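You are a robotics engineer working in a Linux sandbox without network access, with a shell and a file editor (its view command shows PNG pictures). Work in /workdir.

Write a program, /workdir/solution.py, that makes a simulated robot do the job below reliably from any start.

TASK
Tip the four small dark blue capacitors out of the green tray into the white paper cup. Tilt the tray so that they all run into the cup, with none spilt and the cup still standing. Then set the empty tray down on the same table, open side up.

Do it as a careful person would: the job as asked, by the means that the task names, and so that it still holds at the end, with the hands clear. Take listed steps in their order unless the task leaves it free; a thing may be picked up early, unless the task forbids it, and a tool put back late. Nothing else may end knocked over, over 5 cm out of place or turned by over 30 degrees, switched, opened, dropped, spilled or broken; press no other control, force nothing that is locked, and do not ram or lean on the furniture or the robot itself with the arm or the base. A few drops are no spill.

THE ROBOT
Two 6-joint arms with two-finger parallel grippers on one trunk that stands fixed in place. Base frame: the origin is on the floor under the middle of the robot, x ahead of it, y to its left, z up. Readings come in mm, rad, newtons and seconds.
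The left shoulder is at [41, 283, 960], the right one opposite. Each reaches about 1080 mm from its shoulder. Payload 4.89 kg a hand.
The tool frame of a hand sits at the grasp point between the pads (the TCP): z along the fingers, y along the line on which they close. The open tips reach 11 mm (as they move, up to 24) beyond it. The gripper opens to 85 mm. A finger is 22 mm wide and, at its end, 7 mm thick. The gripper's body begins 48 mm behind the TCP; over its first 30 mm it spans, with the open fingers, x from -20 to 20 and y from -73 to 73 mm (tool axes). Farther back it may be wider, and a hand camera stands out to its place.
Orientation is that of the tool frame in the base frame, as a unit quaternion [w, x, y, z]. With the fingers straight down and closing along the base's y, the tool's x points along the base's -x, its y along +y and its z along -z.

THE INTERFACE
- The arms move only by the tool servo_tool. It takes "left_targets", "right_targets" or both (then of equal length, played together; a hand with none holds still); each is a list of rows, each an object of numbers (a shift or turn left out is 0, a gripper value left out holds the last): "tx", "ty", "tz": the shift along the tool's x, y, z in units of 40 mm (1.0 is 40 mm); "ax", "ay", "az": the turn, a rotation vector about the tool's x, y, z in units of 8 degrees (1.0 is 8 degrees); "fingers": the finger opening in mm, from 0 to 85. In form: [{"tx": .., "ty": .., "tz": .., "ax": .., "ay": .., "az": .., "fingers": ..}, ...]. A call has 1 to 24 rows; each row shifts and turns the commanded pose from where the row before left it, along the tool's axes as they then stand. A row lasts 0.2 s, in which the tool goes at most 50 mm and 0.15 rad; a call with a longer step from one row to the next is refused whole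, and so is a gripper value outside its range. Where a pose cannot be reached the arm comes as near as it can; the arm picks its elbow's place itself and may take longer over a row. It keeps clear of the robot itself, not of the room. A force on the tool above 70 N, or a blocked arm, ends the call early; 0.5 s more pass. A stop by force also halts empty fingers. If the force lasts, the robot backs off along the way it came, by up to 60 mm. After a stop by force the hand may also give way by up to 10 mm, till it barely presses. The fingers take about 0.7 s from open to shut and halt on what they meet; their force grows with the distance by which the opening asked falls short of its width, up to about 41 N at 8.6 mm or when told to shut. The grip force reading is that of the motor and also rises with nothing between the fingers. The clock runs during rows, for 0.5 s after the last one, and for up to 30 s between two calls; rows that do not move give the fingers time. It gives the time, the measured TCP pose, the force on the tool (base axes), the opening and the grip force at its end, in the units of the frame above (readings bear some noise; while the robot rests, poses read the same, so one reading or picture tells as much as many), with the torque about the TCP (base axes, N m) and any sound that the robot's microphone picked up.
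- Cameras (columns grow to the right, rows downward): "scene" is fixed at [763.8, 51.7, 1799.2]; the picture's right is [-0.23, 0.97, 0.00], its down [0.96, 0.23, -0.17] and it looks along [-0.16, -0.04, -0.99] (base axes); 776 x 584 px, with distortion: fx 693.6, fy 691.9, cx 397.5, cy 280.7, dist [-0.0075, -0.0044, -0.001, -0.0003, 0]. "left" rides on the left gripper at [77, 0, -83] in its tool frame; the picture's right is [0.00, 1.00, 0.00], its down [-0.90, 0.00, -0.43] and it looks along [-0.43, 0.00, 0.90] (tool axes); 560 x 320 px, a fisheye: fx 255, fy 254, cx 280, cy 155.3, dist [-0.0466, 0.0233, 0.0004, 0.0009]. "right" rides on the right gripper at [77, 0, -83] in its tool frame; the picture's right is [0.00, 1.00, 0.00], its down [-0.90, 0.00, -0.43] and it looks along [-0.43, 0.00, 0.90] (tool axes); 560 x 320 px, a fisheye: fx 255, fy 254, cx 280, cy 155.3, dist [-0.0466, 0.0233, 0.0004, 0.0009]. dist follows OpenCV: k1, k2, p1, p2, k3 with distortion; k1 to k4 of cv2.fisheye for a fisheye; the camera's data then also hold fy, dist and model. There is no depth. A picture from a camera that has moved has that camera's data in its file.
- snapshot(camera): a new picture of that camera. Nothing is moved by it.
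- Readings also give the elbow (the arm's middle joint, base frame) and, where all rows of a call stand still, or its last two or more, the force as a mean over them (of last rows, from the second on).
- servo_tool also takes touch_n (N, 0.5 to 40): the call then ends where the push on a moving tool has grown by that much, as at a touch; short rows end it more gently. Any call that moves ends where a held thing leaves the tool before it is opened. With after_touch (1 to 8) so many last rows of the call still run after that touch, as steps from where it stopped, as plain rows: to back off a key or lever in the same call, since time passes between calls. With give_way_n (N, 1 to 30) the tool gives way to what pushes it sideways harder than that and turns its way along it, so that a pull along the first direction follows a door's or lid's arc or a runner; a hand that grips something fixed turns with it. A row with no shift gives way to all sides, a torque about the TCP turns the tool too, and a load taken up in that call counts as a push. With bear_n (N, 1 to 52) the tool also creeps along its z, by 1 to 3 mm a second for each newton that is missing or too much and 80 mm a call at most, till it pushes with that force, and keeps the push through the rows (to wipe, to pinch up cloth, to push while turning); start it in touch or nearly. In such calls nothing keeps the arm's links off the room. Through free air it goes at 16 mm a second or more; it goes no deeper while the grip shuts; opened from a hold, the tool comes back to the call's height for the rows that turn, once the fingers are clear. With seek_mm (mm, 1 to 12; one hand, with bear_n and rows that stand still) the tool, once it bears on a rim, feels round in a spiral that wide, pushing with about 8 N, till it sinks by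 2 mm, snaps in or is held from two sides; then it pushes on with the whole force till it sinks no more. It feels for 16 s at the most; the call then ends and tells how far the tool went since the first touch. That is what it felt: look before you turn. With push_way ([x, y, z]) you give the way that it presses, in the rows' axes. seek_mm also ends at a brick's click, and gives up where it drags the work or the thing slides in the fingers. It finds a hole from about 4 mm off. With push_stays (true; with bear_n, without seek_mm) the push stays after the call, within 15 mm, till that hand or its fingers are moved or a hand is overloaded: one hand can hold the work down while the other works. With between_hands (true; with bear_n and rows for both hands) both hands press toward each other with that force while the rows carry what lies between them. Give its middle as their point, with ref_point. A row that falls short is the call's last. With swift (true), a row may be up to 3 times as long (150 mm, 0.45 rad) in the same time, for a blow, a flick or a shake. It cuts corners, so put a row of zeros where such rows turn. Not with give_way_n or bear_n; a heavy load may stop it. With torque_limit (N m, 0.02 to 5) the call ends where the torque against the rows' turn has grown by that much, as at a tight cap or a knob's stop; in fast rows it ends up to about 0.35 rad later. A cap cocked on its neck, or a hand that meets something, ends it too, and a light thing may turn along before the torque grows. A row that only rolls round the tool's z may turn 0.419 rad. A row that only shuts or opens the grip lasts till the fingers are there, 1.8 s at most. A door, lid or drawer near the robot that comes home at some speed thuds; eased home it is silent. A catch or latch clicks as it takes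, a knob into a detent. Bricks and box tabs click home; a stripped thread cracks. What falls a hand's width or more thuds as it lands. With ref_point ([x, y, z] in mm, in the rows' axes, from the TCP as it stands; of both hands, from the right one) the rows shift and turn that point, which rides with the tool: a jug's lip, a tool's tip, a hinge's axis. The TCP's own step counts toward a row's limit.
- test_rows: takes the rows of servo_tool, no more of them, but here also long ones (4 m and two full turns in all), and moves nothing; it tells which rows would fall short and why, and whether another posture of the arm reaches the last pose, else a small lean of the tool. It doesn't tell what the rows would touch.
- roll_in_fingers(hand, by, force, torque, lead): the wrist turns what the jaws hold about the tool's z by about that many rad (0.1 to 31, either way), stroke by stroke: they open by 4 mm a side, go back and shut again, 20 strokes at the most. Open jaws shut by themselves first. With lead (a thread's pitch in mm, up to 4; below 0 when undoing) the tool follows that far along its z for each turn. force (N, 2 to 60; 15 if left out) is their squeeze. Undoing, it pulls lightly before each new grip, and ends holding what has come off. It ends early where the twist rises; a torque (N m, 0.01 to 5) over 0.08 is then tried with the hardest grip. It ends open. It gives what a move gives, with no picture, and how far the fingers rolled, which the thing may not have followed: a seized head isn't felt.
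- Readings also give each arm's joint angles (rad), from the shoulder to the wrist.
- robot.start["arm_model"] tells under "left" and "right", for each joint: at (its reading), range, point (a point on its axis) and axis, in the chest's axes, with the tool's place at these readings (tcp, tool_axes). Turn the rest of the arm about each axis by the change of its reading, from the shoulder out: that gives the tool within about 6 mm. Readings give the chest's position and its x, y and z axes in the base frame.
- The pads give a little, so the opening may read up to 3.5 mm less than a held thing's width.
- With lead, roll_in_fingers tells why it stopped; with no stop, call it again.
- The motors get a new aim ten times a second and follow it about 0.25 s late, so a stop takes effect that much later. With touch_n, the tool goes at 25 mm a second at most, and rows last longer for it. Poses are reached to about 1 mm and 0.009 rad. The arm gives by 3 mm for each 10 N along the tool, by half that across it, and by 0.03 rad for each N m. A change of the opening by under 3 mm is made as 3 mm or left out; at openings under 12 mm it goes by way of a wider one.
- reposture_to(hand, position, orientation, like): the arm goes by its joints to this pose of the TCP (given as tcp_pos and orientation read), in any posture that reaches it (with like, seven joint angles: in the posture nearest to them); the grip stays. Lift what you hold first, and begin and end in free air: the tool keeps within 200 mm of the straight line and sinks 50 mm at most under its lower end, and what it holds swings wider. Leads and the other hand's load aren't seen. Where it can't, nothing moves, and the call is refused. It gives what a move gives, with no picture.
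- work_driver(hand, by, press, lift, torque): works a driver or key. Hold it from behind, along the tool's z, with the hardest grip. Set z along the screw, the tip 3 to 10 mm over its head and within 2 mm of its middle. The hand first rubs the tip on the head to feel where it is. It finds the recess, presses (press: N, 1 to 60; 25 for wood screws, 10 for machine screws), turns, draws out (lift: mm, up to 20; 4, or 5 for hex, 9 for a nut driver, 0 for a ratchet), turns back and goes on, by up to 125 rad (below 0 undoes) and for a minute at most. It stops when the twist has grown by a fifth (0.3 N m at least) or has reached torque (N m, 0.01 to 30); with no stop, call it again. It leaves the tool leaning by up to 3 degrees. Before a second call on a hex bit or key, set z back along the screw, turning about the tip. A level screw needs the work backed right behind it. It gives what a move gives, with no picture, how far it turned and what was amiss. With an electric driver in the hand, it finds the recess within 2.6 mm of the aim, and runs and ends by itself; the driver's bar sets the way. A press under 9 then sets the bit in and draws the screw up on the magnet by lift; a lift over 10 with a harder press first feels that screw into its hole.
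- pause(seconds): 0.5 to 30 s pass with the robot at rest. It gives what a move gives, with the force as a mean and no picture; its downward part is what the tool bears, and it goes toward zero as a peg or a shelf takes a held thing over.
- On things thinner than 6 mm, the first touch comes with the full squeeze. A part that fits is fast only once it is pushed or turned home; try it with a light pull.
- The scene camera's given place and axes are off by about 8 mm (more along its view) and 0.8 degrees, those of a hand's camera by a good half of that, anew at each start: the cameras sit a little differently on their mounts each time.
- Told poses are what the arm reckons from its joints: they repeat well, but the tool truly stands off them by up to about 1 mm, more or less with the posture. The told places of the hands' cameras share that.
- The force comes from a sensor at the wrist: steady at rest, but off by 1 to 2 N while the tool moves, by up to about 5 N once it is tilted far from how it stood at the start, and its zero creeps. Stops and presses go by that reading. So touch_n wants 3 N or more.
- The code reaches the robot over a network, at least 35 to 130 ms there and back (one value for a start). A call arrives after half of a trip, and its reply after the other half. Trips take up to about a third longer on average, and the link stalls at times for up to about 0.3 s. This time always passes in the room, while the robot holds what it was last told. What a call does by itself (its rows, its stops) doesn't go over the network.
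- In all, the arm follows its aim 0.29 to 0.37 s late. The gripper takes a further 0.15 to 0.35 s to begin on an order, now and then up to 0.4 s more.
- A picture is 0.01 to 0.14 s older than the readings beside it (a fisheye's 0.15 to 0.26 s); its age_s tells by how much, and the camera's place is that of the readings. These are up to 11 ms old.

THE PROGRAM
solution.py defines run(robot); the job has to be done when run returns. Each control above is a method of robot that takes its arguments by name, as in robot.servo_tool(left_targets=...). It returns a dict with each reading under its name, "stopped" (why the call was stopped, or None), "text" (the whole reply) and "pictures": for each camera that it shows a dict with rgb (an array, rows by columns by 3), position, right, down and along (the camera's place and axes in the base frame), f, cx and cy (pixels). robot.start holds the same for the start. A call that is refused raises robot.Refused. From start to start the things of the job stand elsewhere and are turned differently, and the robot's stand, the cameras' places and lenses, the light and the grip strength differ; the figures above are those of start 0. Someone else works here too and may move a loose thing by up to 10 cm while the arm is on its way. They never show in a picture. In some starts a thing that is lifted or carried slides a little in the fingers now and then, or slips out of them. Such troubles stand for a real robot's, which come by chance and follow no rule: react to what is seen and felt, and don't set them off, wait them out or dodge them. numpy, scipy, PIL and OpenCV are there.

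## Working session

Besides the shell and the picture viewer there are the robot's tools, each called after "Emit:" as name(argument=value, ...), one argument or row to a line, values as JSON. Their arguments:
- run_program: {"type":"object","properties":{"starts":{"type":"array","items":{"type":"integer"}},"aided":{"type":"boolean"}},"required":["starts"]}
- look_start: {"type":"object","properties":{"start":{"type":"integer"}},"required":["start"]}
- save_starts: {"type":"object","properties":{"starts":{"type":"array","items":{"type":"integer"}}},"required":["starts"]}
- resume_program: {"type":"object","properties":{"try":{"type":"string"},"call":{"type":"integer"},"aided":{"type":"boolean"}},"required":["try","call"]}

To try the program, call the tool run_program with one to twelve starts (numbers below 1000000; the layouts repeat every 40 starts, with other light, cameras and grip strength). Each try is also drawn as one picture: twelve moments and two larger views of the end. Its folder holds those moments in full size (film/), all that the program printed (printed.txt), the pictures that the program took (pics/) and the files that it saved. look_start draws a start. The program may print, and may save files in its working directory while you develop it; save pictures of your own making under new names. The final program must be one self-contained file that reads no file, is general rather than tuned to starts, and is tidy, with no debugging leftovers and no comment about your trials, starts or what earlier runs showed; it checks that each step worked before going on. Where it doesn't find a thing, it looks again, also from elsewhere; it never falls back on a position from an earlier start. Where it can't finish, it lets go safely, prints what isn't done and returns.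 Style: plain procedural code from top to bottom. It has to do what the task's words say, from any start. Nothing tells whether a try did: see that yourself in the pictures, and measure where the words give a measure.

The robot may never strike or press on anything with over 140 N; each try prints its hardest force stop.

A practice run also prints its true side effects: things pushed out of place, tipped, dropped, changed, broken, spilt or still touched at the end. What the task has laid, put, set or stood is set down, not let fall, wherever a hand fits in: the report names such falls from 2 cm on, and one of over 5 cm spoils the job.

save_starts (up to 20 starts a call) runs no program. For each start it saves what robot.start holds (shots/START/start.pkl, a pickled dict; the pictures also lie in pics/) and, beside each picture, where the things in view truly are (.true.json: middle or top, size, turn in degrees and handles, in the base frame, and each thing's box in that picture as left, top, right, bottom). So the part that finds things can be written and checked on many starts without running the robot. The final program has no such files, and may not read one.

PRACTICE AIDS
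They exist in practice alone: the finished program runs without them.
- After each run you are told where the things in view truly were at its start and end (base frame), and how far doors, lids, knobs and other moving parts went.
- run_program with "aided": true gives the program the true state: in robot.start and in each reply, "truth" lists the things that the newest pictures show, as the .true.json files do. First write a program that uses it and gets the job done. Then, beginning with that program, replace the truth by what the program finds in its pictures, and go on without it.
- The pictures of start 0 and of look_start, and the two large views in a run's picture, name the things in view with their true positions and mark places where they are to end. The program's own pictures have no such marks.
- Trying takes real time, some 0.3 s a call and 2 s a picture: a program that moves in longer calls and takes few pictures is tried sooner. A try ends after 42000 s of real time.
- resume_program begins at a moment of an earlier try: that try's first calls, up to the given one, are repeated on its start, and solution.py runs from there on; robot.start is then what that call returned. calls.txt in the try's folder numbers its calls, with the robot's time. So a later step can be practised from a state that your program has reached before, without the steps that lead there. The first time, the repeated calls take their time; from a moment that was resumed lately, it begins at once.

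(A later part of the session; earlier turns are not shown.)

```bash
cd /workdir && sed -n 450,900p dev/main.py
```

```text
    return min(possible, key=lambda plan: plan.cost, default=None)


def plan_trip(job, stages, goal):
    """The best way to take the tray and bring it to the goal, or None."""
    trips = []
    for hand, quarter, side, offset in product(HANDS, range(4), (1, -1), (0, -25, 25)):
        half, rest = np.roll(TRAY_HALF, quarter), job.tray @ frame(turn(Z * quarter * np.pi / 2))
        tool = leaning_tool(LEAN, [offset, side * (half[1] - WALL / 2), PINCH_HEIGHT])
        from_tips = place(np.linalg.inv(rest), job.load)[:, :2] - (tool[:2, 3] + [8, 0])
        crowded = np.all(np.abs(from_tips) < [24, 28], axis=1).any()
        trip = SimpleNamespace(hand=hand, half=half, rest=rest, tool=tool, way=unit(X - side * Y),
                               stages=stages, goal=goal, pouring=stages is POUR_STAGES)
        trip.lip = trip.corner = np.array([half[0], -side * half[1], TRAY_HEIGHT]) * trip.pouring
        trip.headings, cost = route(job, trip)
        missed, blocked = (sum(apart(rest @ tool, grip) < 20 for grip in grips)
                           for grips in (job.missed, job.blocked))
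        trip.cost = cost + abs(offset) / 10 + 1.5 * missed + 10 * blocked + 20 * crowded
        trips.append(trip)
    return cheapest(trips)


def choose_trip(job):
    """Pour if that is still to do. A tray that lies badly for it goes back to its place first."""
    here, home = job.tray[:3, 3], job.home[:3, 3]
    astray = length(here - home) + 100 * abs(askew(job))
    pour_it, put_back = (POUR_STAGES, job.cup), (LEVEL_STAGES, home)
    if job.poured:
        wishes = [put_back, (LEVEL_STAGES, here)]
    elif astray > 60 and not job.placed:
        wishes = [put_back, pour_it]
    else:
        wishes = [pour_it, put_back] if astray > 12 or not job.placed else [pour_it]
    return next(filter(None, (plan_trip(job, *wish) for wish in wishes)), None)


def plan_pick(job, patch):
    """The hand and tool poses that take a spilt capacitor and lay it in the tray, or None."""
    spot = np.array([*patch.mean(0)[:2], job.table])
    if sum(length(missed[:3, 3] - spot) < 45 for missed in job.missed) >= 3:
        return None
    axis = np.linalg.svd(patch - patch.mean(0), full_matrices=False)[2][0]
    slots = place(job.tray, grid(Z * FLOOR, 20, 20).reshape(-1, 3))
    slot = max(slots, key=lambda slot: length(job.load - slot).min(initial=100))
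    others = np.vstack([place(job.tray, grid(Z * 10, 1, 0.1).reshape(-1, 3) * [*TRAY_HALF, 1]),
                        *(other for other in job.strays if other is not patch)])
    fingers = np.array([[0, y, z] for y in (-25, 25) for z in (-40, -10, 20)])
    picks = []
    for hand, lean, heading in product(HANDS, np.radians([25, 50]), np.radians(range(0, 360, 15))):
        tool = frame(turn(Z * heading), spot) @ leaning_tool(lean, np.zeros(3))
        take = raised(tool @ frame(position=[TIP_HALF_WIDTH, 0, -TIP_LENGTH]), TIP_CLEARANCE)
        lay, points = frame(position=slot - spot) @ take, place(take, fingers)
        gap = min(cup_gap(points, job.cup).min(), length(points[:, None] - others).min())
        cost = arm_strain(job, hand, np.stack([take, raised(take, HOVER), lay]))[0].sum()
        cost += 3 * dot(take[:3, 1], axis) ** 2 + max(20 - gap, 0) / 3 + lean
        cost += 3 * sum(apart(take, missed) < 40 for missed in job.missed)
        picks.append(SimpleNamespace(hand=hand, take=take, lay=lay, spot=spot, cost=cost))
    return cheapest(picks)


# ---------------------------------------------------------------- moving and looking

def tool_pose(job, hand):
    w, *vector = job.readings[hand + "_orientation"]
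    return frame(Rotation.from_quat([*vector, w]).as_matrix(), job.readings[hand + "_tcp_pos"])


def width(job, hand):
    return job.readings[hand + "_gripper_width"]


def move(job, hand, poses, mm=40, rad=0.13, fingers=None, **touch):
    """Lead the tool through the poses, by at most mm and rad a row. Return True if stopped."""
    pose, rows = tool_pose(job, hand), []
    for goal in poses:
        shift, spin = goal[:3, 3] - pose[:3, 3], spin_between(pose, goal)
        count = int(max(length(shift) / mm, length(spin) / rad)) + 1
        for row in range(count):
            axes = pose[:3, :3] @ turn(spin * row / count)
            steps = np.r_[shift @ axes / 40, np.degrees(spin) / 8] / count
            rows.append(dict(zip(("tx", "ty", "tz", "ax", "ay", "az"), steps.tolist())))
        pose = goal
    rows += [{"tx": 0.0}] * (1 if fingers is None else 3)
    if fingers is not None:
        rows[0]["fingers"] = fingers
    for first in range(0, len(rows), 24):
        job.readings = job.robot.servo_tool(**{hand + "_targets": rows[first:first + 24]}, **touch)
        if job.readings["stopped"]:
            return True
    return False


def move_freely(job, hand, poses, **how):
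    if move(job, hand, poses, **how) or apart(tool_pose(job, hand), poses[-1]) > 8:
        raise Trouble(f"the {hand} hand did not get where it was sent")


def feel_down(job, hand, aim, high, low):
    """Lower the tool until it touches, slowly from low on. Return its height over the aim."""
    if not (move(job, hand, [raised(aim, high), raised(aim, low)], mm=5, touch_n=5)
            or move(job, hand, [raised(aim, -30)], mm=2, touch_n=4)):
        raise Trouble("the hand felt nothing under it")
    return tool_pose(job, hand)[2, 3] - aim[2, 3]


def shut_at(job, hand, aim, opening):
    """Feel for the ground and shut the fingers just over it. Return their height over the aim."""
    error = feel_down(job, hand, aim, 45, 10) + TIP_CLEARANCE
    if error > (12 if job.table_felt else 28):
        raise Trouble("a finger met something on its way down")
    move_freely(job, hand, [raised(aim, error)], mm=10)
    move(job, hand, [raised(aim, error)], fingers=opening)
    return error


def let_go(job, hand, opening):
    """Open the fingers and lift the hand clear."""
    move(job, hand, [tool_pose(job, hand)], fingers=opening)
    tool = tool_pose(job, hand)
    rise = max(job.table + PINCH_HEIGHT + HOVER - tool[2, 3], 0)
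    move(job, hand, [raised(tool, min(rise, 40)), raised(tool, rise)], mm=20)


def swing_to(job, hand, pose):
    """Take the empty hand through free air to a pose, in the posture that the plans assume."""
    if apart(tool_pose(job, hand), pose) < 5:
        return
    goal = dict(hand=hand, position=pose[:3, 3].tolist(),
                orientation=np.roll(Rotation.from_matrix(pose[:3, :3]).as_quat(), 1).tolist(),
                like=np.insert(posture(job.arms[hand], pose)[0], FIXED_JOINT, 0.0).tolist())
    try:
        job.readings = job.robot.reposture_to(**goal)
    except job.robot.Refused:
        move(job, hand, [frame(tool_pose(job, hand)[:3, :3], pose[:3, 3])])
        job.readings = job.robot.reposture_to(**goal)
    if apart(tool_pose(job, hand), pose) > 15:
        raise Trouble(f"the {hand} hand did not get where it was sent")


def park(job, hand):
    swing_to(job, hand, frame(np.diag([-1.0, 1.0, -1.0]), [400, HANDS[hand] * 480, 1200]))


def hover(job, hand, pose):
    """Bring this hand high over a pose, with the other one out of the way."""
    park(job, "right" if hand == "left" else "left")
    swing_to(job, hand, raised(pose, HOVER))


def look(job, camera):
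    """A new picture, with the camera's place corrected as far as that is known."""
    pic = dict(job.robot.snapshot(camera=camera)["pictures"][camera])
    pic["position"] = pic["position"] + job.camera_shift[camera] @ camera_axes(pic)
    return pic


def views(job):
    """Pictures of the table: from the scene camera, then from the hands in ever new places."""
    for hand in HANDS:
        park(job, hand)
    yield look(job, "scene")
    for hand, side in HANDS.items():
        for x, y in ((720, 120), (520, 120), (520, -120), (720, -120), (680, 380), (480, 380)):
            swing_to(job, hand, leaning_tool(np.radians(25), [x, side * y, 1100]))
            yield look(job, hand)
        park(job, hand)
        yield look(job, "scene")


# ---------------------------------------------------------------- the steps of the job

def survey(job):
    """Find the tray and the cup, with what lies in the tray or is spilt. Return True if found."""
    job.tray = job.cup = scene = None
    for pic in views(job):
        scene = scene or pic
        if job.tray is None and (tray := find_tray(pic)) is not None:
            job.load = place(tray, joined(contents(pic, tray, TRAY_HALF)))
            job.poured = job.poured and len(job.load) == 0
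            job.sighting = tray[:3, 3] if pic is scene else None
            if job.home is None:
                job.home, job.table, job.first_view = tray, tray[2, 3], scene
            job.tray = frame(turn(Z * heading_of(tray)), [*tray[:2, 3], job.table])
        if job.tray is not None:
            job.cup = find_cup(pic, job.tray[:3, 3] + Z * CUP_HEIGHT, 420)
        if job.cup is not None:
            between = (job.cup + job.home[:3, 3]) / 2
            job.strays = strays(scene, job.cup, between, 400, job.first_view)
            return True
    return False


def approach(job, trip):
    """Bring the open fingers over the wall, aiming anew with the hand's camera on the way."""
    planned = trip.rest
    hover(job, trip.hand, planned @ trip.tool)
    for height in (110, 50, 50, 50):
        move_freely(job, trip.hand, [raised(trip.rest @ trip.tool, height)], fingers=OPENING)
        pic, aimed = look(job, trip.hand), trip.rest
        seen = fit_tray(pic, aimed, trip.half, [50, 50, 20, 0.5, 0.5, 20])
        if seen is None or apart(raised(seen, planned[2, 3] - seen[2, 3]), planned) > 55:
            raise Trouble("the tray is not where it was seen before")
        # A camera is least sure of distance, so the table's height has a say in that.
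        rise = (job.table - seen[2, 3]) * (1 if job.table_felt else 0.4)
        position = seen[:3, 3] + camera_axes(pic)[2] * rise / pic["along"][2]
        trip.rest = frame(turn(Z * heading_of(seen)), position)
        if height == 50 and apart(aimed, trip.rest) < 8:
            return
    raise Trouble("the tray does not stay in its place")


def holding(job, trip):
    return 1.2 < width(job, trip.hand) < WALL + 4.5


def pinch(job, trip):
    """Shut the fingers on the wall. The first pinch also tells the table's height."""
    trip.rest = raised(trip.rest, shut_at(job, trip.hand, trip.rest @ trip.tool, 0))
    if not holding(job, trip):
        raise Trouble("the fingers did not shut on the tray's wall")
    if not job.table_felt:
        job.table, job.table_felt = trip.rest[2, 3], True
        job.cup[2] = job.table + CUP_HEIGHT
        felt = trip.rest if length((trip.rest - job.home)[:2, 3]) < 55 else job.home
        job.home = frame(job.home[:3, :3], [*felt[:2, 3], job.table])


def calibrate(job, trip):
    """Correct the cameras' places by the tray, whose wall is now at a known place in the hand."""
    pic, tool, spot = look(job, trip.hand), tool_pose(job, trip.hand), trip.tool[:3, 3]
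    tray = tool @ np.linalg.inv(trip.tool)
    seen = fit_tray(pic, tray, trip.half, [20, 20, 20, 0.3, 0.3, 2], spot)
    if seen is None or apart(seen, tray) > 40:
        raise Trouble("the tray does not show between the fingers")
    error = place(seen, spot[None])[0] - tool[:3, 3]
    shift = -np.array([dot(error, tool[:3, 1]), 0, error[2] / pic["along"][2]])
    job.camera_shift[trip.hand] += shift
    trip.pinch = trip.tool = np.linalg.inv(frame(position=shift @ camera_axes(pic)) @ seen) @ tool
    if job.sighting is not None and length((trip.rest[:3, 3] - job.sighting)[:2]) < 55:
        job.camera_shift["scene"] += camera_axes(job.first_view) @ (trip.rest[:3, 3] - job.sighting)


def watch(job, trip):
    """See how the tray sits in the fingers now. Return the picture and the tray's pose, if seen."""
    for _ in range(2):
        if holding(job, trip):
            pic, tool = look(job, trip.hand), tool_pose(job, trip.hand)
            tray = fit_tray(pic, tool @ np.linalg.inv(trip.pinch), trip.half, [8, 1, 10, 2, 8, 1],
                            trip.pinch[:3, 3])
            if tray is not None:
                trip.tool = np.linalg.inv(tray) @ tool
                return pic, tray
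        job.readings = job.robot.pause(seconds=0.5)
    if not holding(job, trip):
        raise Trouble("the tray has left the fingers")
    return None, None


def load_seen(trip, pic, tray, reach):
    """Spots at which capacitors show in the held tray, from its corner and within reach of it."""
    spots = joined(patch - trip.corner for patch in contents(pic, tray, trip.half)
                   if length((patch - trip.tool[:3, 3])[:, :2]).min() > 15 and len(patch) > 80)
    return spots[length(spots[:, :2]) < reach]


def stage_poses(job, trip):
    return np.array([stage_pose(job, trip, *pair) for pair in zip(trip.stages, trip.headings)])


def nearest_stage(job, trip):
    tool = tool_pose(job, trip.hand)
    return int(np.argmin([apart(tool, pose @ trip.tool) for pose in stage_poses(job, trip)]))


def carry_on(job, trip, last, mm=20, rad=0.07):
    """Take the tray on to that stage of its trip. Return the picture and the tray's pose there."""
    trays = stage_poses(job, trip)[min(nearest_stage(job, trip) + 1, last):last + 1]
    tools = trays @ trip.tool
    if np.isinf(strain(job, trip, trays)[0].sum()):
        raise Trouble("the way ahead is out of the arm's reach")
    stopped = move(job, trip.hand, tools, mm=mm, rad=rad)
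    pic, tray = watch(job, trip)
    if stopped or apart(tool_pose(job, trip.hand), tools[-1]) > 8:
        raise Trouble("the tray did not get where it was sent")
    if tray is None:
        raise Trouble("the tray is not seen clearly in the fingers")
    sunk, twisted = trip.tool[2, 3] - PINCH_HEIGHT, length(spin_between(trip.tool, trip.pinch))
    if max(sunk / 8, twisted / 0.2) > (1 if last < OVER_CUP else 2):
        raise Trouble("the tray has slid too far in the fingers")
    return pic, tray


def aim_lip(job, trip, stage, **pace):
    """Carry the tray to a stage by the cup, and aim the gathered capacitors anew from there."""
    sideways = np.cross(Z, trip.way)
    for _ in range(4):
        pic, tray = carry_on(job, trip, stage, **pace)
        expected, cup = job.cup, find_cup(pic, job.cup, 130, least=0.66)
        if cup is None:
            raise Trouble("the cup is not seen beside the tray")
        job.cup = trip.goal = cup
        spread = load_seen(trip, pic, tray, 100) @ sideways
        if len(spread):
            middle = (spread.min() + spread.max()) / 2
            trip.lip = trip.corner + sideways * np.clip(0.85 * middle, -20, 20)
        if length(cup - expected) < 12:
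            return
    raise Trouble("the cup does not stay in its place")


def pour(job, trip):
    """Carry the tray to the cup, gather the capacitors in its corner and tip them in."""
    carry_on(job, trip, LIFTED, mm=8)
    if (cup := find_cup(look(job, "scene"), job.cup, 130)) is not None:
        job.cup = trip.goal = cup
    headings, cost = route(job, trip)
    if np.isinf(cost):
        raise Trouble("the cup cannot be reached with this grip")
    trip.headings = headings
    carry_on(job, trip, BESIDE_CUP)
    aim_lip(job, trip, GATHERED, mm=15, rad=0.04)
    aim_lip(job, trip, OVER_CUP, mm=15)
    carry_on(job, trip, BRINK, mm=10, rad=0.04)
    pic, tray = carry_on(job, trip, TIPPED, mm=10, rad=0.02)
    job.poured = len(load_seen(trip, pic, tray, 60)) == 0


def set_down(job, trip):
    """Bring the tray back level and lower it until the table bears it."""
    stage = nearest_stage(job, trip)
    for _ in range(3):
        if trip.pouring and stage > LIFTED:
            way_back = stage_poses(job, trip)[stage - 1::-1]
            move(job, trip.hand, way_back @ trip.tool, mm=25, rad=0.1)
            watch(job, trip)
            stage = nearest_stage(job, trip)
    over = stage_poses(job, trip)[LIFTED if trip.pouring else stage]
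    feel_down(job, trip.hand, raised(over, job.table - over[2, 3]) @ trip.tool, 12, 8)
    _, tray = watch(job, trip)
    if tray is None or abs(tray[2, 3] - job.table) > 6 or tray[2, 2] < np.cos(0.1):
        raise Trouble("the tray did not come to rest on the table")


def make_trip(job, trip):
    """Take the tray, pour or shift it, and put it down again whatever happens on the way."""
    job.blocked.append(trip.rest @ trip.tool)
    try:
        approach(job, trip)
        pinch(job, trip)
        calibrate(job, trip)
        job.missed.append(job.blocked.pop())
        job.placed = False
        try:
            if trip.pouring:
                pour(job, trip)
            else:
                carry_on(job, trip, LIFTED, mm=8)
                carry_on(job, trip, len(LEVEL_STAGES) - 1)
            job.missed.clear()
        except Trouble as trouble:
            if not holding(job, trip):
                raise
            print(f"Putting the tray down: {trouble}.")
        set_down(job, trip)
        job.placed = True
    finally:
        let_go(job, trip.hand, OPENING)


def fetch_stray(job, pick):
    """Take a spilt capacitor off the table and lay it in the tray, to be tipped out again."""
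    hand, opening = pick.hand, 44
    job.missed.append(pick.take)
    hover(job, hand, pick.take)
    try:
        move_freely(job, hand, [raised(pick.take, 110)], fingers=75)
        offsets = [(patch.mean(0) - pick.spot) * [1, 1, 0]
                   for patch in strays(look(job, hand), job.cup, pick.spot, 60)]
        if not offsets or length(offset := min(offsets, key=length)) > 35:
            raise Trouble("no capacitor lies where one seemed to")
        take = frame(position=offset) @ pick.take
        move_freely(job, hand, [raised(take, 110)], fingers=opening)
        shut_at(job, hand, take, 7)
        if not 9 < width(job, hand) < 30:
            raise Trouble("the fingers did not shut on the capacitor")
        opening = width(job, hand) + 12
        low_way = raised(np.linspace(take, pick.lay, 12), 45)
        height = 45 if cup_gap(low_way[:, :3, 3], job.cup).min() > 90 else CUP_HEIGHT + 25
        stopped = move(job, hand, [raised(take, height), raised(pick.lay, height)], mm=20)
        if stopped or width(job, hand) < 9:
            raise Trouble("the capacitor has left the fingers")
        feel_down(job, hand, pick.lay, 35, 8)
        job.missed.pop()
        job.poured, job.spilt = False, True
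    finally:
        let_go(job, hand, opening)


def not_done(job):
    """What the job still lacks."""
    checks = [(job.tray is not None, "the tray is not to be seen"),
              (job.tray is None or job.cup is not None, "no standing cup is to be seen"),
              (job.poured, "the tray is not tipped out into the cup"),
              (not job.strays, "something lies spilt on the table"),
              (not job.spilt, "capacitors were spilt, and only those in sight were picked up"),
              (job.placed, "the tray is not properly set down")]
    return [lack for met, lack in checks if not met]


def run(robot):
    """Look at the table and do what it calls for, until it shows the job done."""
    job = SimpleNamespace(robot=robot, readings=robot.start,
                          tray=None, cup=None, home=None, strays=[], missed=[], blocked=[],
                          table_felt=False, poured=False, spilt=False, placed=True,
                          arms={hand: arm_model(robot.start, hand) for hand in HANDS},
                          camera_shift={camera: np.zeros(3) for camera in ("scene", *HANDS)})
    for attempts_left in range(ATTEMPTS, -1, -1):
        try:
            if not survey(job) or not attempts_left:
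                break
            if pick := cheapest(plan_pick(job, patch) for patch in job.strays):
                fetch_stray(job, pick)
            elif job.poured and job.placed:
                break
            elif trip := choose_trip(job):
                make_trip(job, trip)
            else:
                print("No grip on the tray lets the arm go where it has to.")
                break
        except (Trouble, robot.Refused) as trouble:
            print(f"Looking again: {trouble}.")
    lacks = not_done(job)
    print("Not done: " + "; ".join(lacks) + "." if lacks else "Done.")
```

```bash
cd /workdir/dev && cat cups.py && python3 cups.py ../runs/025_start101 ../runs/025_start102 && cd /workdir && cp dev/main.py solution.py && cmp dev/main.py solution.py && python3 -m py_compile solution.py && echo ok
```

```text
import sys,glob,pickle,re,json
from main import *
from PIL import Image,ImageDraw
ims=[]
for d in sys.argv[1:]:
    f=sorted(glob.glob(d+'/pics/*_scene.png'))[-1]; j=json.load(open(f[:-4]+'.json'))
    pic={k:(np.array(v) if isinstance(v,list) else v) for k,v in j.items()}; pic['rgb']=np.array(Image.open(f).convert('RGB'))
    t=find_tray(pic); c=find_cup(pic,t[:3,3]+Z*92,420); u,v=pixels_of(pic,c-Z*30).astype(int)
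    im=Image.fromarray((255*(pic['rgb']/255.)**0.55).astype(np.uint8)).crop((u-40,v-40,u+40,v+40)).resize((320,320),Image.BICUBIC)
    ImageDraw.Draw(im).text((3,3),d.split('/')[-1],fill=(255,0,0)); ims.append(im)
W=Image.new('RGB',(320*min(4,len(ims)),320*((len(ims)+3)//4)))
for i,im in enumerate(ims): W.paste(im,(320*(i%4),320*(i//4)))
W.save('m.png')
ok
```

View /workdir/dev/m.png

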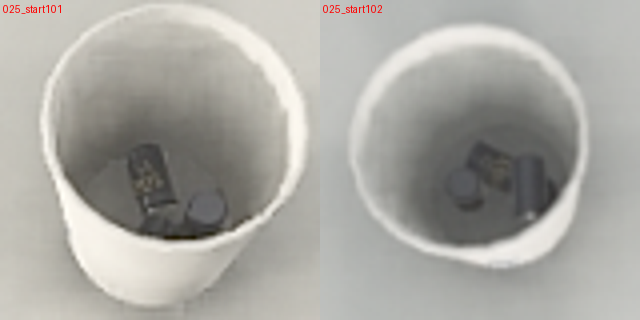

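Emit:
run_program(
  starts=[30,31,32,33,34,35,36,37,38,39],
  aided=false,
)

```text
start 30: the program ran to its end; ended at 94 s after 56 calls; force stops 0; side effects: none; picture: runs/026_start30/film.png
truly, at the start (base frame, mm): print tray middle [760.0, 170.0, 755.0], turned -90.0 degrees; paper cup middle [779.0, -51.0, 786.0], turned 177.0 degrees; capacitor middle [760.0, 150.0, 755.0], turned 180.0 degrees; capacitor middle [760.0, 190.0, 755.0], turned 180.0 degrees; capacitor middle [780.0, 170.0, 755.0], turned 180.0 degrees; capacitor middle [740.0, 170.0, 755.0], turned 180.0 degrees; third wall-side table top top [995.0, 584.0, 740.0], turned -89.0 degrees
truly, at the end (base frame, mm): print tray middle [767.0, 178.0, 755.0], turned -88.0 degrees; paper cup middle [777.0, -52.0, 786.0], turned 178.0 degrees; capacitor middle [777.0, -70.0, 763.0], turned -3.0 degrees; capacitor middle [761.0, -49.0, 757.0], turned 87.0 degrees; capacitor middle [776.0, -60.0, 752.0], turned 63.0 degrees; capacitor middle [786.0, -44.0, 752.0], turned 117.0 degrees; third wall-side table top top [995.0, 584.0, 740.0], turned -89.0 degrees
truly, parts that move: laptop lid turns from 0 (shut) to 135 (open) degrees: 108 at the start, 108 to 108 on the way, 108 at the end
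Looking again: the tray has left the fingers.
Done.

start 31: the program ran to its end; ended at 100 s after 56 calls; force stops 0; side effects: none; picture: runs/026_start31/film.png
truly, at the start (base frame, mm): print tray middle [810.0, 70.0, 755.0], turned -90.0 degrees; paper cup middle [829.0, -150.0, 786.0], turned 177.0 degrees; capacitor middle [810.0, 50.0, 755.0], turned -180.0 degrees; capacitor middle [810.0, 90.0, 755.0], turned -180.0 degrees; capacitor middle [830.0, 70.0, 755.0], turned -180.0 degrees; capacitor middle [790.0, 70.0, 755.0], turned -180.0 degrees; third wall-side table top top [1045.0, 484.0, 740.0], turned -89.0 degrees
truly, at the end (base frame, mm): print tray middle [813.0, 76.0, 755.0], turned -91.0 degrees; paper cup middle [825.0, -153.0, 786.0], turned 177.0 degrees; capacitor middle [813.0, -161.0, 764.0], turned 117.0 degrees; capacitor middle [827.0, -142.0, 752.0], turned 151.0 degrees; capacitor middle [824.0, -161.0, 752.0], turned 56.0 degrees; capacitor middle [840.0, -145.0, 757.0], turned 51.0 degrees; third wall-side table top top [1045.0, 484.0, 740.0], turned -89.0 degrees
Putting the tray down: the tray has slid too far in the fingers.
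Done.

start 32: the program ran to its end; ended at 66 s after 37 calls; force stops 0; side effects: none; picture: runs/026_start32/film.png
truly, at the start (base frame, mm): print tray middle [710.0, 70.0, 755.0], turned -90.0 degrees; paper cup middle [729.0, -151.0, 786.0], turned 177.0 degrees; capacitor middle [710.0, 50.0, 755.0], turned 180.0 degrees; capacitor middle [710.0, 90.0, 755.0], turned 180.0 degrees; capacitor middle [730.0, 70.0, 755.0], turned 180.0 degrees; capacitor middle [690.0, 70.0, 755.0], turned 180.0 degrees; third wall-side table top top [945.0, 484.0, 740.0], turned -89.0 degrees
truly, at the end (base frame, mm): print tray middle [712.0, 72.0, 755.0], turned -90.0 degrees; paper cup middle [726.0, -153.0, 786.0], turned 175.0 degrees; capacitor middle [731.0, -156.0, 757.0], turned 64.0 degrees; capacitor middle [717.0, -162.0, 757.0], turned 121.0 degrees; capacitor middle [724.0, -145.0, 752.0], turned 114.0 degrees; capacitor middle [720.0, -140.0, 763.0], turned -164.0 degrees; third wall-side table top top [945.0, 484.0, 740.0], turned -89.0 degrees
truly, parts that move: laptop lid turns from 0 (shut) to 135 (open) degrees: 108 at the start, 108 to 108 on the way, 108 at the end
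Done.

start 33: the program ran to its end; ended at 66 s after 39 calls; force stops 0; side effects: none; picture: runs/026_start33/film.png
truly, at the start (base frame, mm): print tray middle [710.0, 170.0, 755.0], turned -90.0 degrees; paper cup middle [729.0, -51.0, 786.0], turned 177.0 degrees; capacitor middle [710.0, 150.0, 755.0], turned 180.0 degrees; capacitor middle [710.0, 190.0, 755.0], turned 180.0 degrees; capacitor middle [730.0, 170.0, 755.0], turned 180.0 degrees; capacitor middle [690.0, 170.0, 755.0], turned 180.0 degrees; third wall-side table top top [945.0, 584.0, 740.0], turned -89.0 degrees
truly, at the end (base frame, mm): print tray middle [714.0, 167.0, 755.0], turned -90.0 degrees; paper cup middle [727.0, -54.0, 786.0], turned 180.0 degrees; capacitor middle [717.0, -61.0, 757.0], turned 134.0 degrees; capacitor middle [743.0, -61.0, 757.0], turned 150.0 degrees; capacitor middle [713.0, -48.0, 757.0], turned 67.0 degrees; capacitor middle [730.0, -64.0, 752.0], turned 177.0 degrees; third wall-side table top top [945.0, 584.0, 740.0], turned -89.0 degrees
Done.

start 34: the program ran to its end; ended at 69 s after 37 calls; force stops 0; side effects: none; picture: runs/026_start34/film.png
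truly, at the start (base frame, mm): print tray middle [760.0, 170.0, 755.0], turned -90.0 degrees; paper cup middle [779.0, -50.0, 786.0], turned 177.0 degrees; capacitor middle [760.0, 150.0, 755.0], turned -180.0 degrees; capacitor middle [760.0, 190.0, 755.0], turned -180.0 degrees; capacitor middle [780.0, 170.0, 755.0], turned -180.0 degrees; capacitor middle [740.0, 170.0, 755.0], turned -180.0 degrees; third wall-side table top top [995.0, 584.0, 740.0], turned -89.0 degrees
truly, at the end (base frame, mm): print tray middle [759.0, 172.0, 755.0], turned -90.0 degrees; paper cup middle [774.0, -52.0, 786.0], turned 177.0 degrees; capacitor middle [761.0, -61.0, 757.0], turned 71.0 degrees; capacitor middle [781.0, -65.0, 752.0], turned -65.0 degrees; capacitor middle [757.0, -48.0, 757.0], turned 64.0 degrees; capacitor middle [772.0, -37.0, 752.0], turned 107.0 degrees; third wall-side table top top [995.0, 584.0, 740.0], turned -89.0 degrees
truly, parts that move: laptop lid turns from 0 (shut) to 135 (open) degrees: 108 at the start, 108 to 108 on the way, 108 at the end
Done.

start 35: the program ran to its end; ended at 66 s after 37 calls; force stops 0; side effects: none; picture: runs/026_start35/film.png
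truly, at the start (base frame, mm): print tray middle [710.0, 120.0, 755.0], turned -90.0 degrees; paper cup middle [729.0, -100.0, 786.0], turned 177.0 degrees; capacitor middle [710.0, 100.0, 755.0], turned -180.0 degrees; capacitor middle [710.0, 140.0, 755.0], turned -180.0 degrees; capacitor middle [730.0, 120.0, 755.0], turned -180.0 degrees; capacitor middle [690.0, 120.0, 755.0], turned -180.0 degrees; third wall-side table top top [945.0, 534.0, 740.0], turned -89.0 degrees
truly, at the end (base frame, mm): print tray middle [707.0, 120.0, 755.0], turned -90.0 degrees; paper cup middle [726.0, -103.0, 786.0], turned 177.0 degrees; capacitor middle [736.0, -114.0, 757.0], turned -128.0 degrees; capacitor middle [734.0, -95.0, 752.0], turned -180.0 degrees; capacitor middle [711.0, -112.0, 757.0], turned 147.0 degrees; capacitor middle [714.0, -93.0, 752.0], turned 140.0 degrees; third wall-side table top top [945.0, 534.0, 740.0], turned -89.0 degrees
Done.

start 36: the program ran to its end; ended at 65 s after 37 calls; force stops 0; side effects: none; picture: runs/026_start36/film.png
truly, at the start (base frame, mm): print tray middle [710.0, 170.0, 755.0], turned -90.0 degrees; paper cup middle [729.0, -51.0, 786.0], turned 177.0 degrees; capacitor middle [710.0, 150.0, 755.0], turned 180.0 degrees; capacitor middle [710.0, 190.0, 755.0], turned 180.0 degrees; capacitor middle [730.0, 170.0, 755.0], turned 180.0 degrees; capacitor middle [690.0, 170.0, 755.0], turned 180.0 degrees; third wall-side table top top [945.0, 584.0, 740.0], turned -89.0 degrees
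truly, at the end (base frame, mm): print tray middle [711.0, 173.0, 755.0], turned -89.0 degrees; paper cup middle [728.0, -54.0, 786.0], turned 177.0 degrees; capacitor middle [730.0, -49.0, 756.0], turned 139.0 degrees; capacitor middle [743.0, -51.0, 752.0], turned 177.0 degrees; capacitor middle [719.0, -43.0, 752.0], turned 145.0 degrees; capacitor middle [719.0, -66.0, 753.0], turned -127.0 degrees; third wall-side table top top [945.0, 584.0, 740.0], turned -89.0 degrees
Done.

start 37: the program ran to its end; ended at 64 s after 37 calls; force stops 0; side effects: none; picture: runs/026_start37/film.png
truly, at the start (base frame, mm): print tray middle [710.0, 120.0, 755.0], turned -90.0 degrees; paper cup middle [729.0, -100.0, 786.0], turned 177.0 degrees; capacitor middle [710.0, 100.0, 755.0], turned -180.0 degrees; capacitor middle [710.0, 140.0, 755.0], turned -180.0 degrees; capacitor middle [730.0, 120.0, 755.0], turned -180.0 degrees; capacitor middle [690.0, 120.0, 755.0], turned -180.0 degrees; third wall-side table top top [945.0, 534.0, 740.0], turned -89.0 degrees
truly, at the end (base frame, mm): print tray middle [711.0, 119.0, 755.0], turned -90.0 degrees; paper cup middle [727.0, -104.0, 786.0], turned 178.0 degrees; capacitor middle [723.0, -121.0, 757.0], turned 132.0 degrees; capacitor middle [739.0, -109.0, 757.0], turned 60.0 degrees; capacitor middle [737.0, -118.0, 774.0], turned -68.0 degrees; capacitor middle [711.0, -109.0, 757.0], turned 162.0 degrees; third wall-side table top top [945.0, 534.0, 740.0], turned -89.0 degrees
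Done.

start 38: the program ran to its end; ended at 66 s after 37 calls; force stops 0; side effects: none; picture: runs/026_start38/film.png
truly, at the start (base frame, mm): print tray middle [710.0, 120.0, 755.0], turned -90.0 degrees; paper cup middle [729.0, -100.0, 786.0], turned 177.0 degrees; capacitor middle [710.0, 100.0, 755.0], turned -180.0 degrees; capacitor middle [710.0, 140.0, 755.0], turned -180.0 degrees; capacitor middle [730.0, 120.0, 755.0], turned -180.0 degrees; capacitor middle [690.0, 120.0, 755.0], turned -180.0 degrees; third wall-side table top top [945.0, 534.0, 740.0], turned -89.0 degrees
truly, at the end (base frame, mm): print tray middle [709.0, 121.0, 755.0], turned -90.0 degrees; paper cup middle [724.0, -104.0, 786.0], turned 176.0 degrees; capacitor middle [708.0, -102.0, 759.0], turned -59.0 degrees; capacitor middle [728.0, -122.0, 757.0], turned -160.0 degrees; capacitor middle [725.0, -92.0, 752.0], turned 46.0 degrees; capacitor middle [712.0, -116.0, 757.0], turned 92.0 degrees; third wall-side table top top [945.0, 534.0, 740.0], turned -89.0 degrees
Done.

start 39: the program ran to its end; ended at 65 s after 37 calls; force stops 0; side effects: none; picture: runs/026_start39/film.png
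truly, at the start (base frame, mm): print tray middle [710.0, 170.0, 755.0], turned -90.0 degrees; paper cup middle [729.0, -50.0, 786.0], turned 177.0 degrees; capacitor middle [710.0, 150.0, 755.0], turned -180.0 degrees; capacitor middle [710.0, 190.0, 755.0], turned -180.0 degrees; capacitor middle [730.0, 170.0, 755.0], turned -180.0 degrees; capacitor middle [690.0, 170.0, 755.0], turned -180.0 degrees; third wall-side table top top [945.0, 584.0, 740.0], turned -89.0 degrees
truly, at the end (base frame, mm): print tray middle [705.0, 168.0, 755.0], turned -90.0 degrees; paper cup middle [729.0, -52.0, 786.0], turned 176.0 degrees; capacitor middle [717.0, -39.0, 757.0], turned -133.0 degrees; capacitor middle [736.0, -38.0, 752.0], turned 65.0 degrees; capacitor middle [738.0, -59.0, 752.0], turned -2.0 degrees; capacitor middle [725.0, -66.0, 757.0], turned 126.0 degrees; third wall-side table top top [945.0, 584.0, 740.0], turned -89.0 degrees
Done.
```

View /workdir/runs/026_start30/film.png

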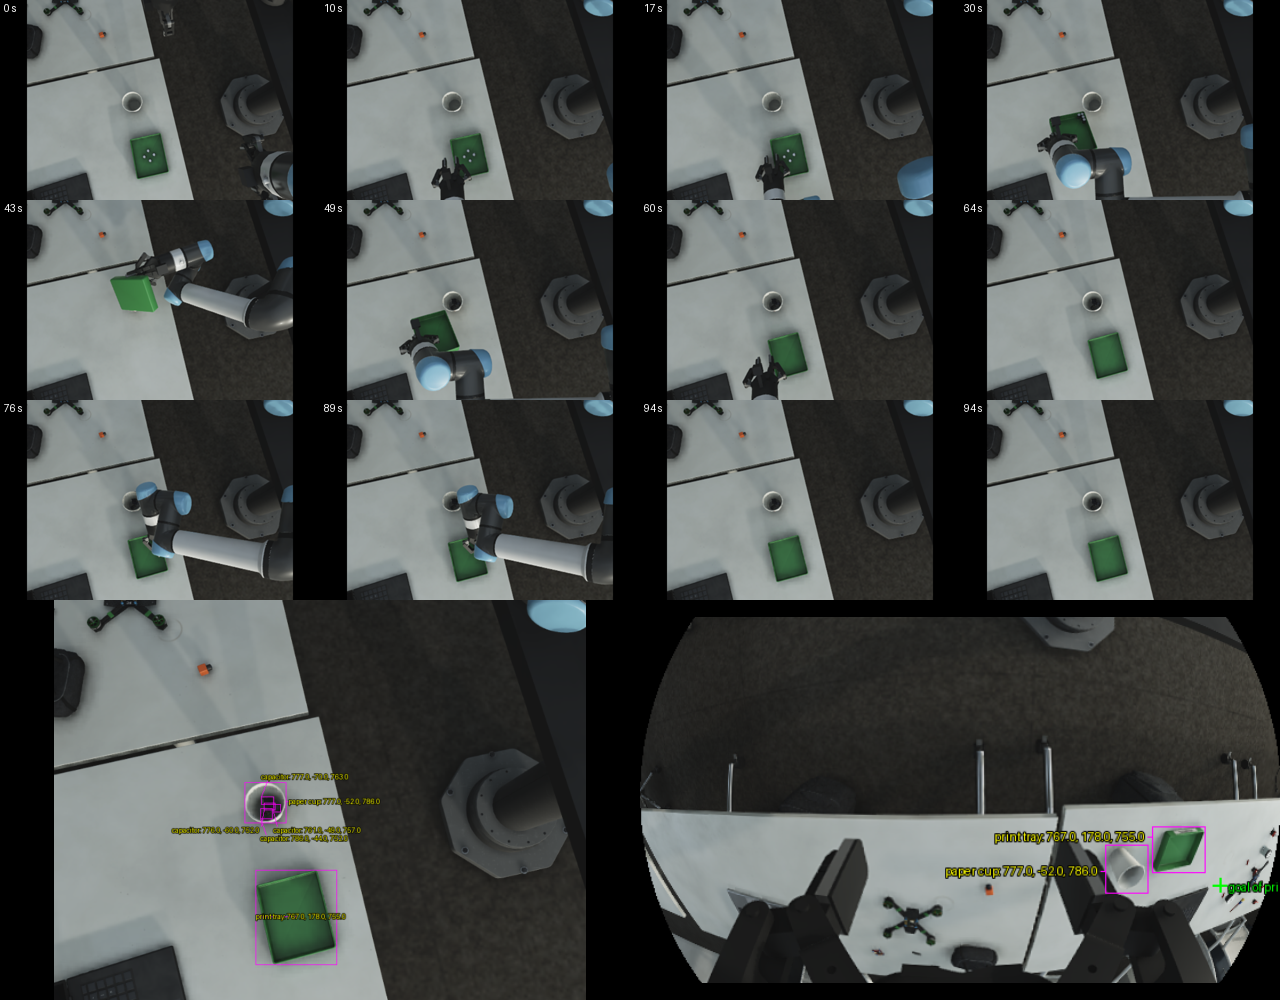

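View /workdir/runs/026_start31/film.png

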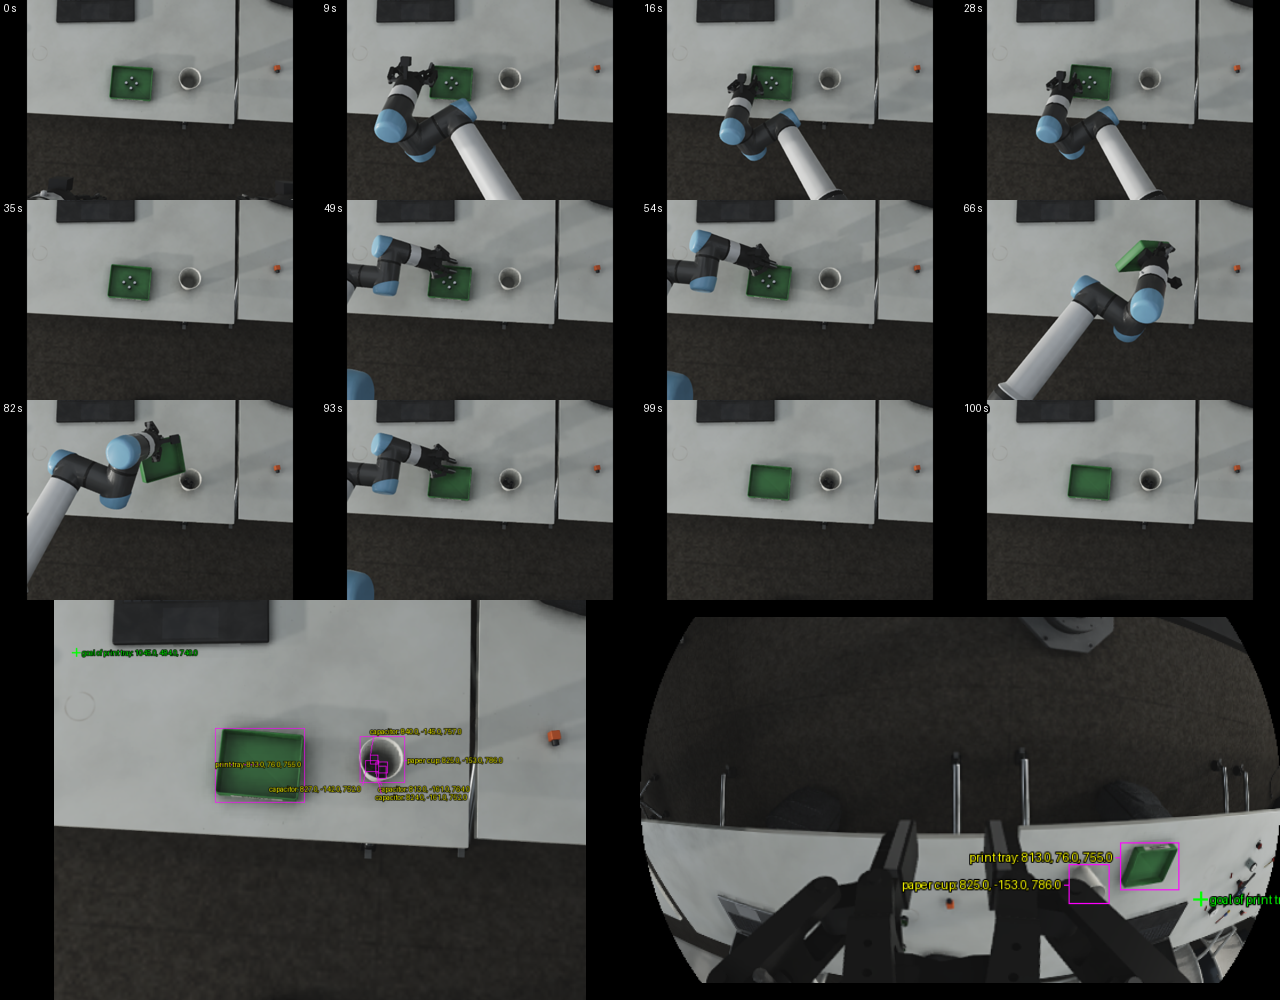

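```bash
cd /workdir/dev && python3 cups.py ../runs/026_start3{0,1,2,3,4,5,6,7,8,9}; cut -c1-220 ../runs/026_start30/calls.txt | head -32; ls ../runs/026_start30/pics | head -60; echo; cut -c1-160 ../runs/026_start33/calls.txt
```

```text
1 1.7 s reposture_to
2 3.5 s reposture_to
3 3.5 s snapshot
4 8.4 s reposture_to
5 10.2 s servo_tool
6 10.2 s snapshot
7 12.1 s servo_tool
8 12.1 s snapshot
9 14.9 s servo_tool
10 17.1 s servo_tool
11 18.2 s servo_tool
12 19.8 s servo_tool
13 19.9 s snapshot
14 21.5 s servo_tool
15 21.6 s snapshot
16 21.7 s snapshot
17 25.2 s servo_tool
18 25.3 s snapshot
19 29.5 s servo_tool
20 29.6 s snapshot
21 34.1 s servo_tool
22 34.2 s snapshot
23 36.9 s servo_tool
24 37.0 s snapshot
25 42.6 s servo_tool
26 43.6 s servo_tool
27 43.6 s snapshot
28 49.3 s servo_tool
29 53.7 s servo_tool
30 54.7 s pause
31 55.8 s pause
32 57.7 s servo_tool
000_left.json
000_left.png
000_right.json
000_right.png
000_scene.json
000_scene.png
003_scene.json
003_scene.png
007_left.json
007_left.png
009_left.json
009_left.png
015_left.json
015_left.png
017_left.json
017_left.png
018_scene.json
018_scene.png
020_left.json
020_left.png
023_left.json
023_left.png
025_left.json
025_left.png
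028_left.json
028_left.png
032_left.json
032_left.png
043_scene.json
043_scene.png
047_left.json
047_left.png
049_left.json
049_left.png
055_left.json
055_left.png
057_left.json
057_left.png
060_left.json
060_left.png
063_left.json
063_left.png
069_scene.json
069_scene.png

1 1.6 s reposture_to
2 3.3 s reposture_to
3 3.3 s snapshot
4 8.3 s reposture_to
5 10.0 s servo_tool
6 10.1 s snapshot
7 11.8 s servo_tool
8 11.8 s snapshot
9 14.8 s servo_tool
10 16.4 s servo_tool
11 17.5 s servo_tool
12 19.0 s servo_tool
13 19.1 s snapshot
14 20.6 s servo_tool
15 20.7 s snapshot
16 20.8 s snapshot
17 24.3 s servo_tool
18 24.3 s snapshot
19 28.5 s servo_tool
20 28.6 s snapshot
21 29.8 s servo_tool
22 29.9 s snapshot
23 34.5 s servo_tool
24 34.6 s snapshot
25 37.2 s servo_tool
26 37.3 s snapshot
27 42.8 s servo_tool
28 43.7 s servo_tool
29 43.8 s snapshot
30 49.6 s servo_tool
31 53.8 s servo_tool
32 53.9 s snapshot
33 55.5 s servo_tool
34 57.3 s servo_tool
35 57.4 s snapshot
36 59.5 s servo_tool
37 62.4 s servo_tool
38 65.5 s reposture_to
39 65.6 s snapshot
```

View /workdir/dev/m.png

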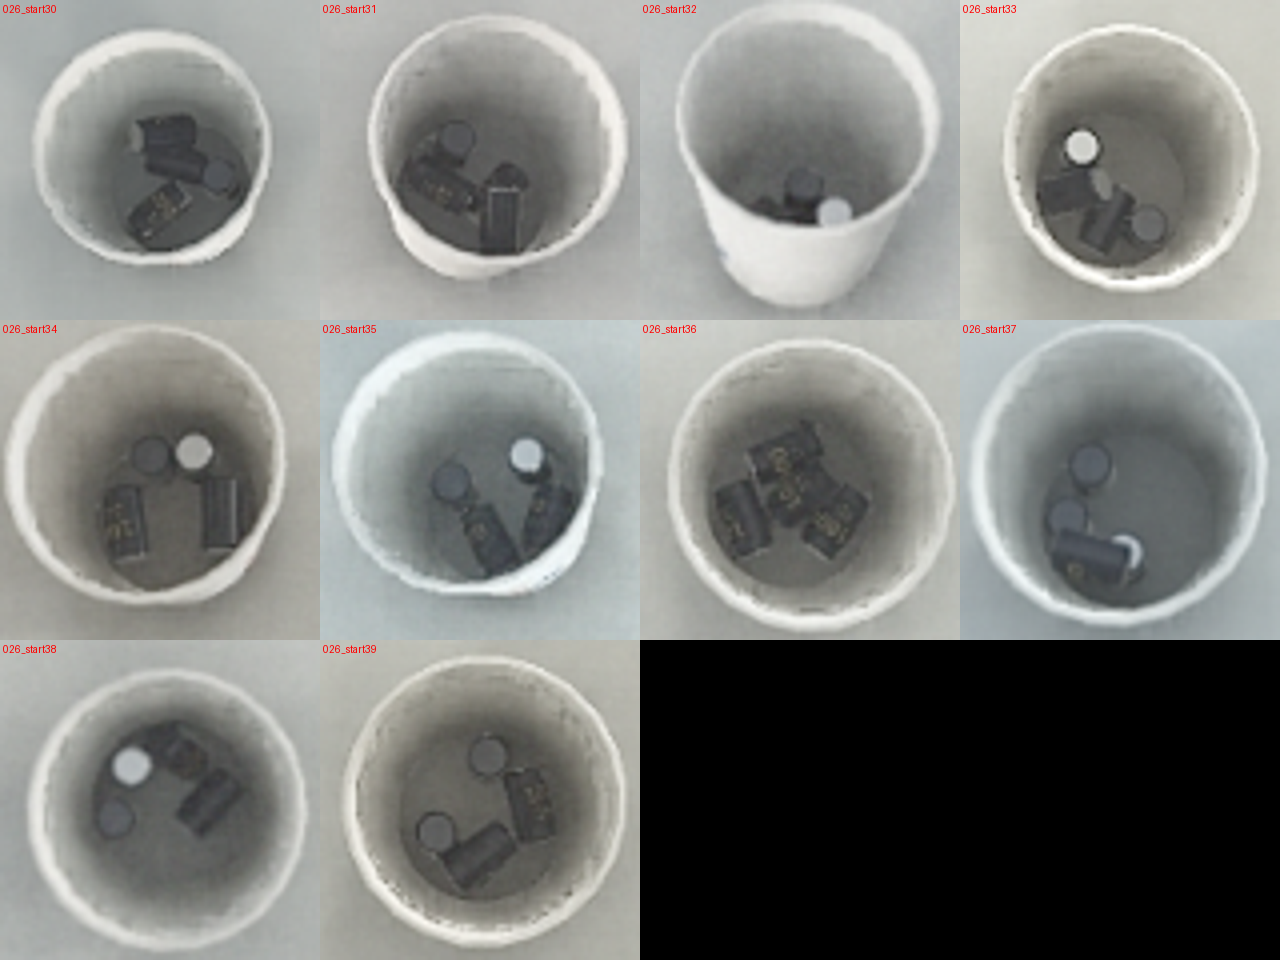

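```bash
cd /workdir && cmp dev/main.py solution.py && echo same && grep -nE "open\(|truth|pickle|imwrite|\.save|sleep|TODO|debug" solution.py; grep -n "#" solution.py | grep -v -- "-----"; awk 'length>100' solution.py | wc -l
```

```text
same
31:# A stage of a trip: the tray's tilt in degrees, the share of the way to the goal, how far
32:# it stays behind the goal, and the height of its lowest point over the table.
652:        # A camera is least sure of distance, so the table's height has a say in that.
0
```

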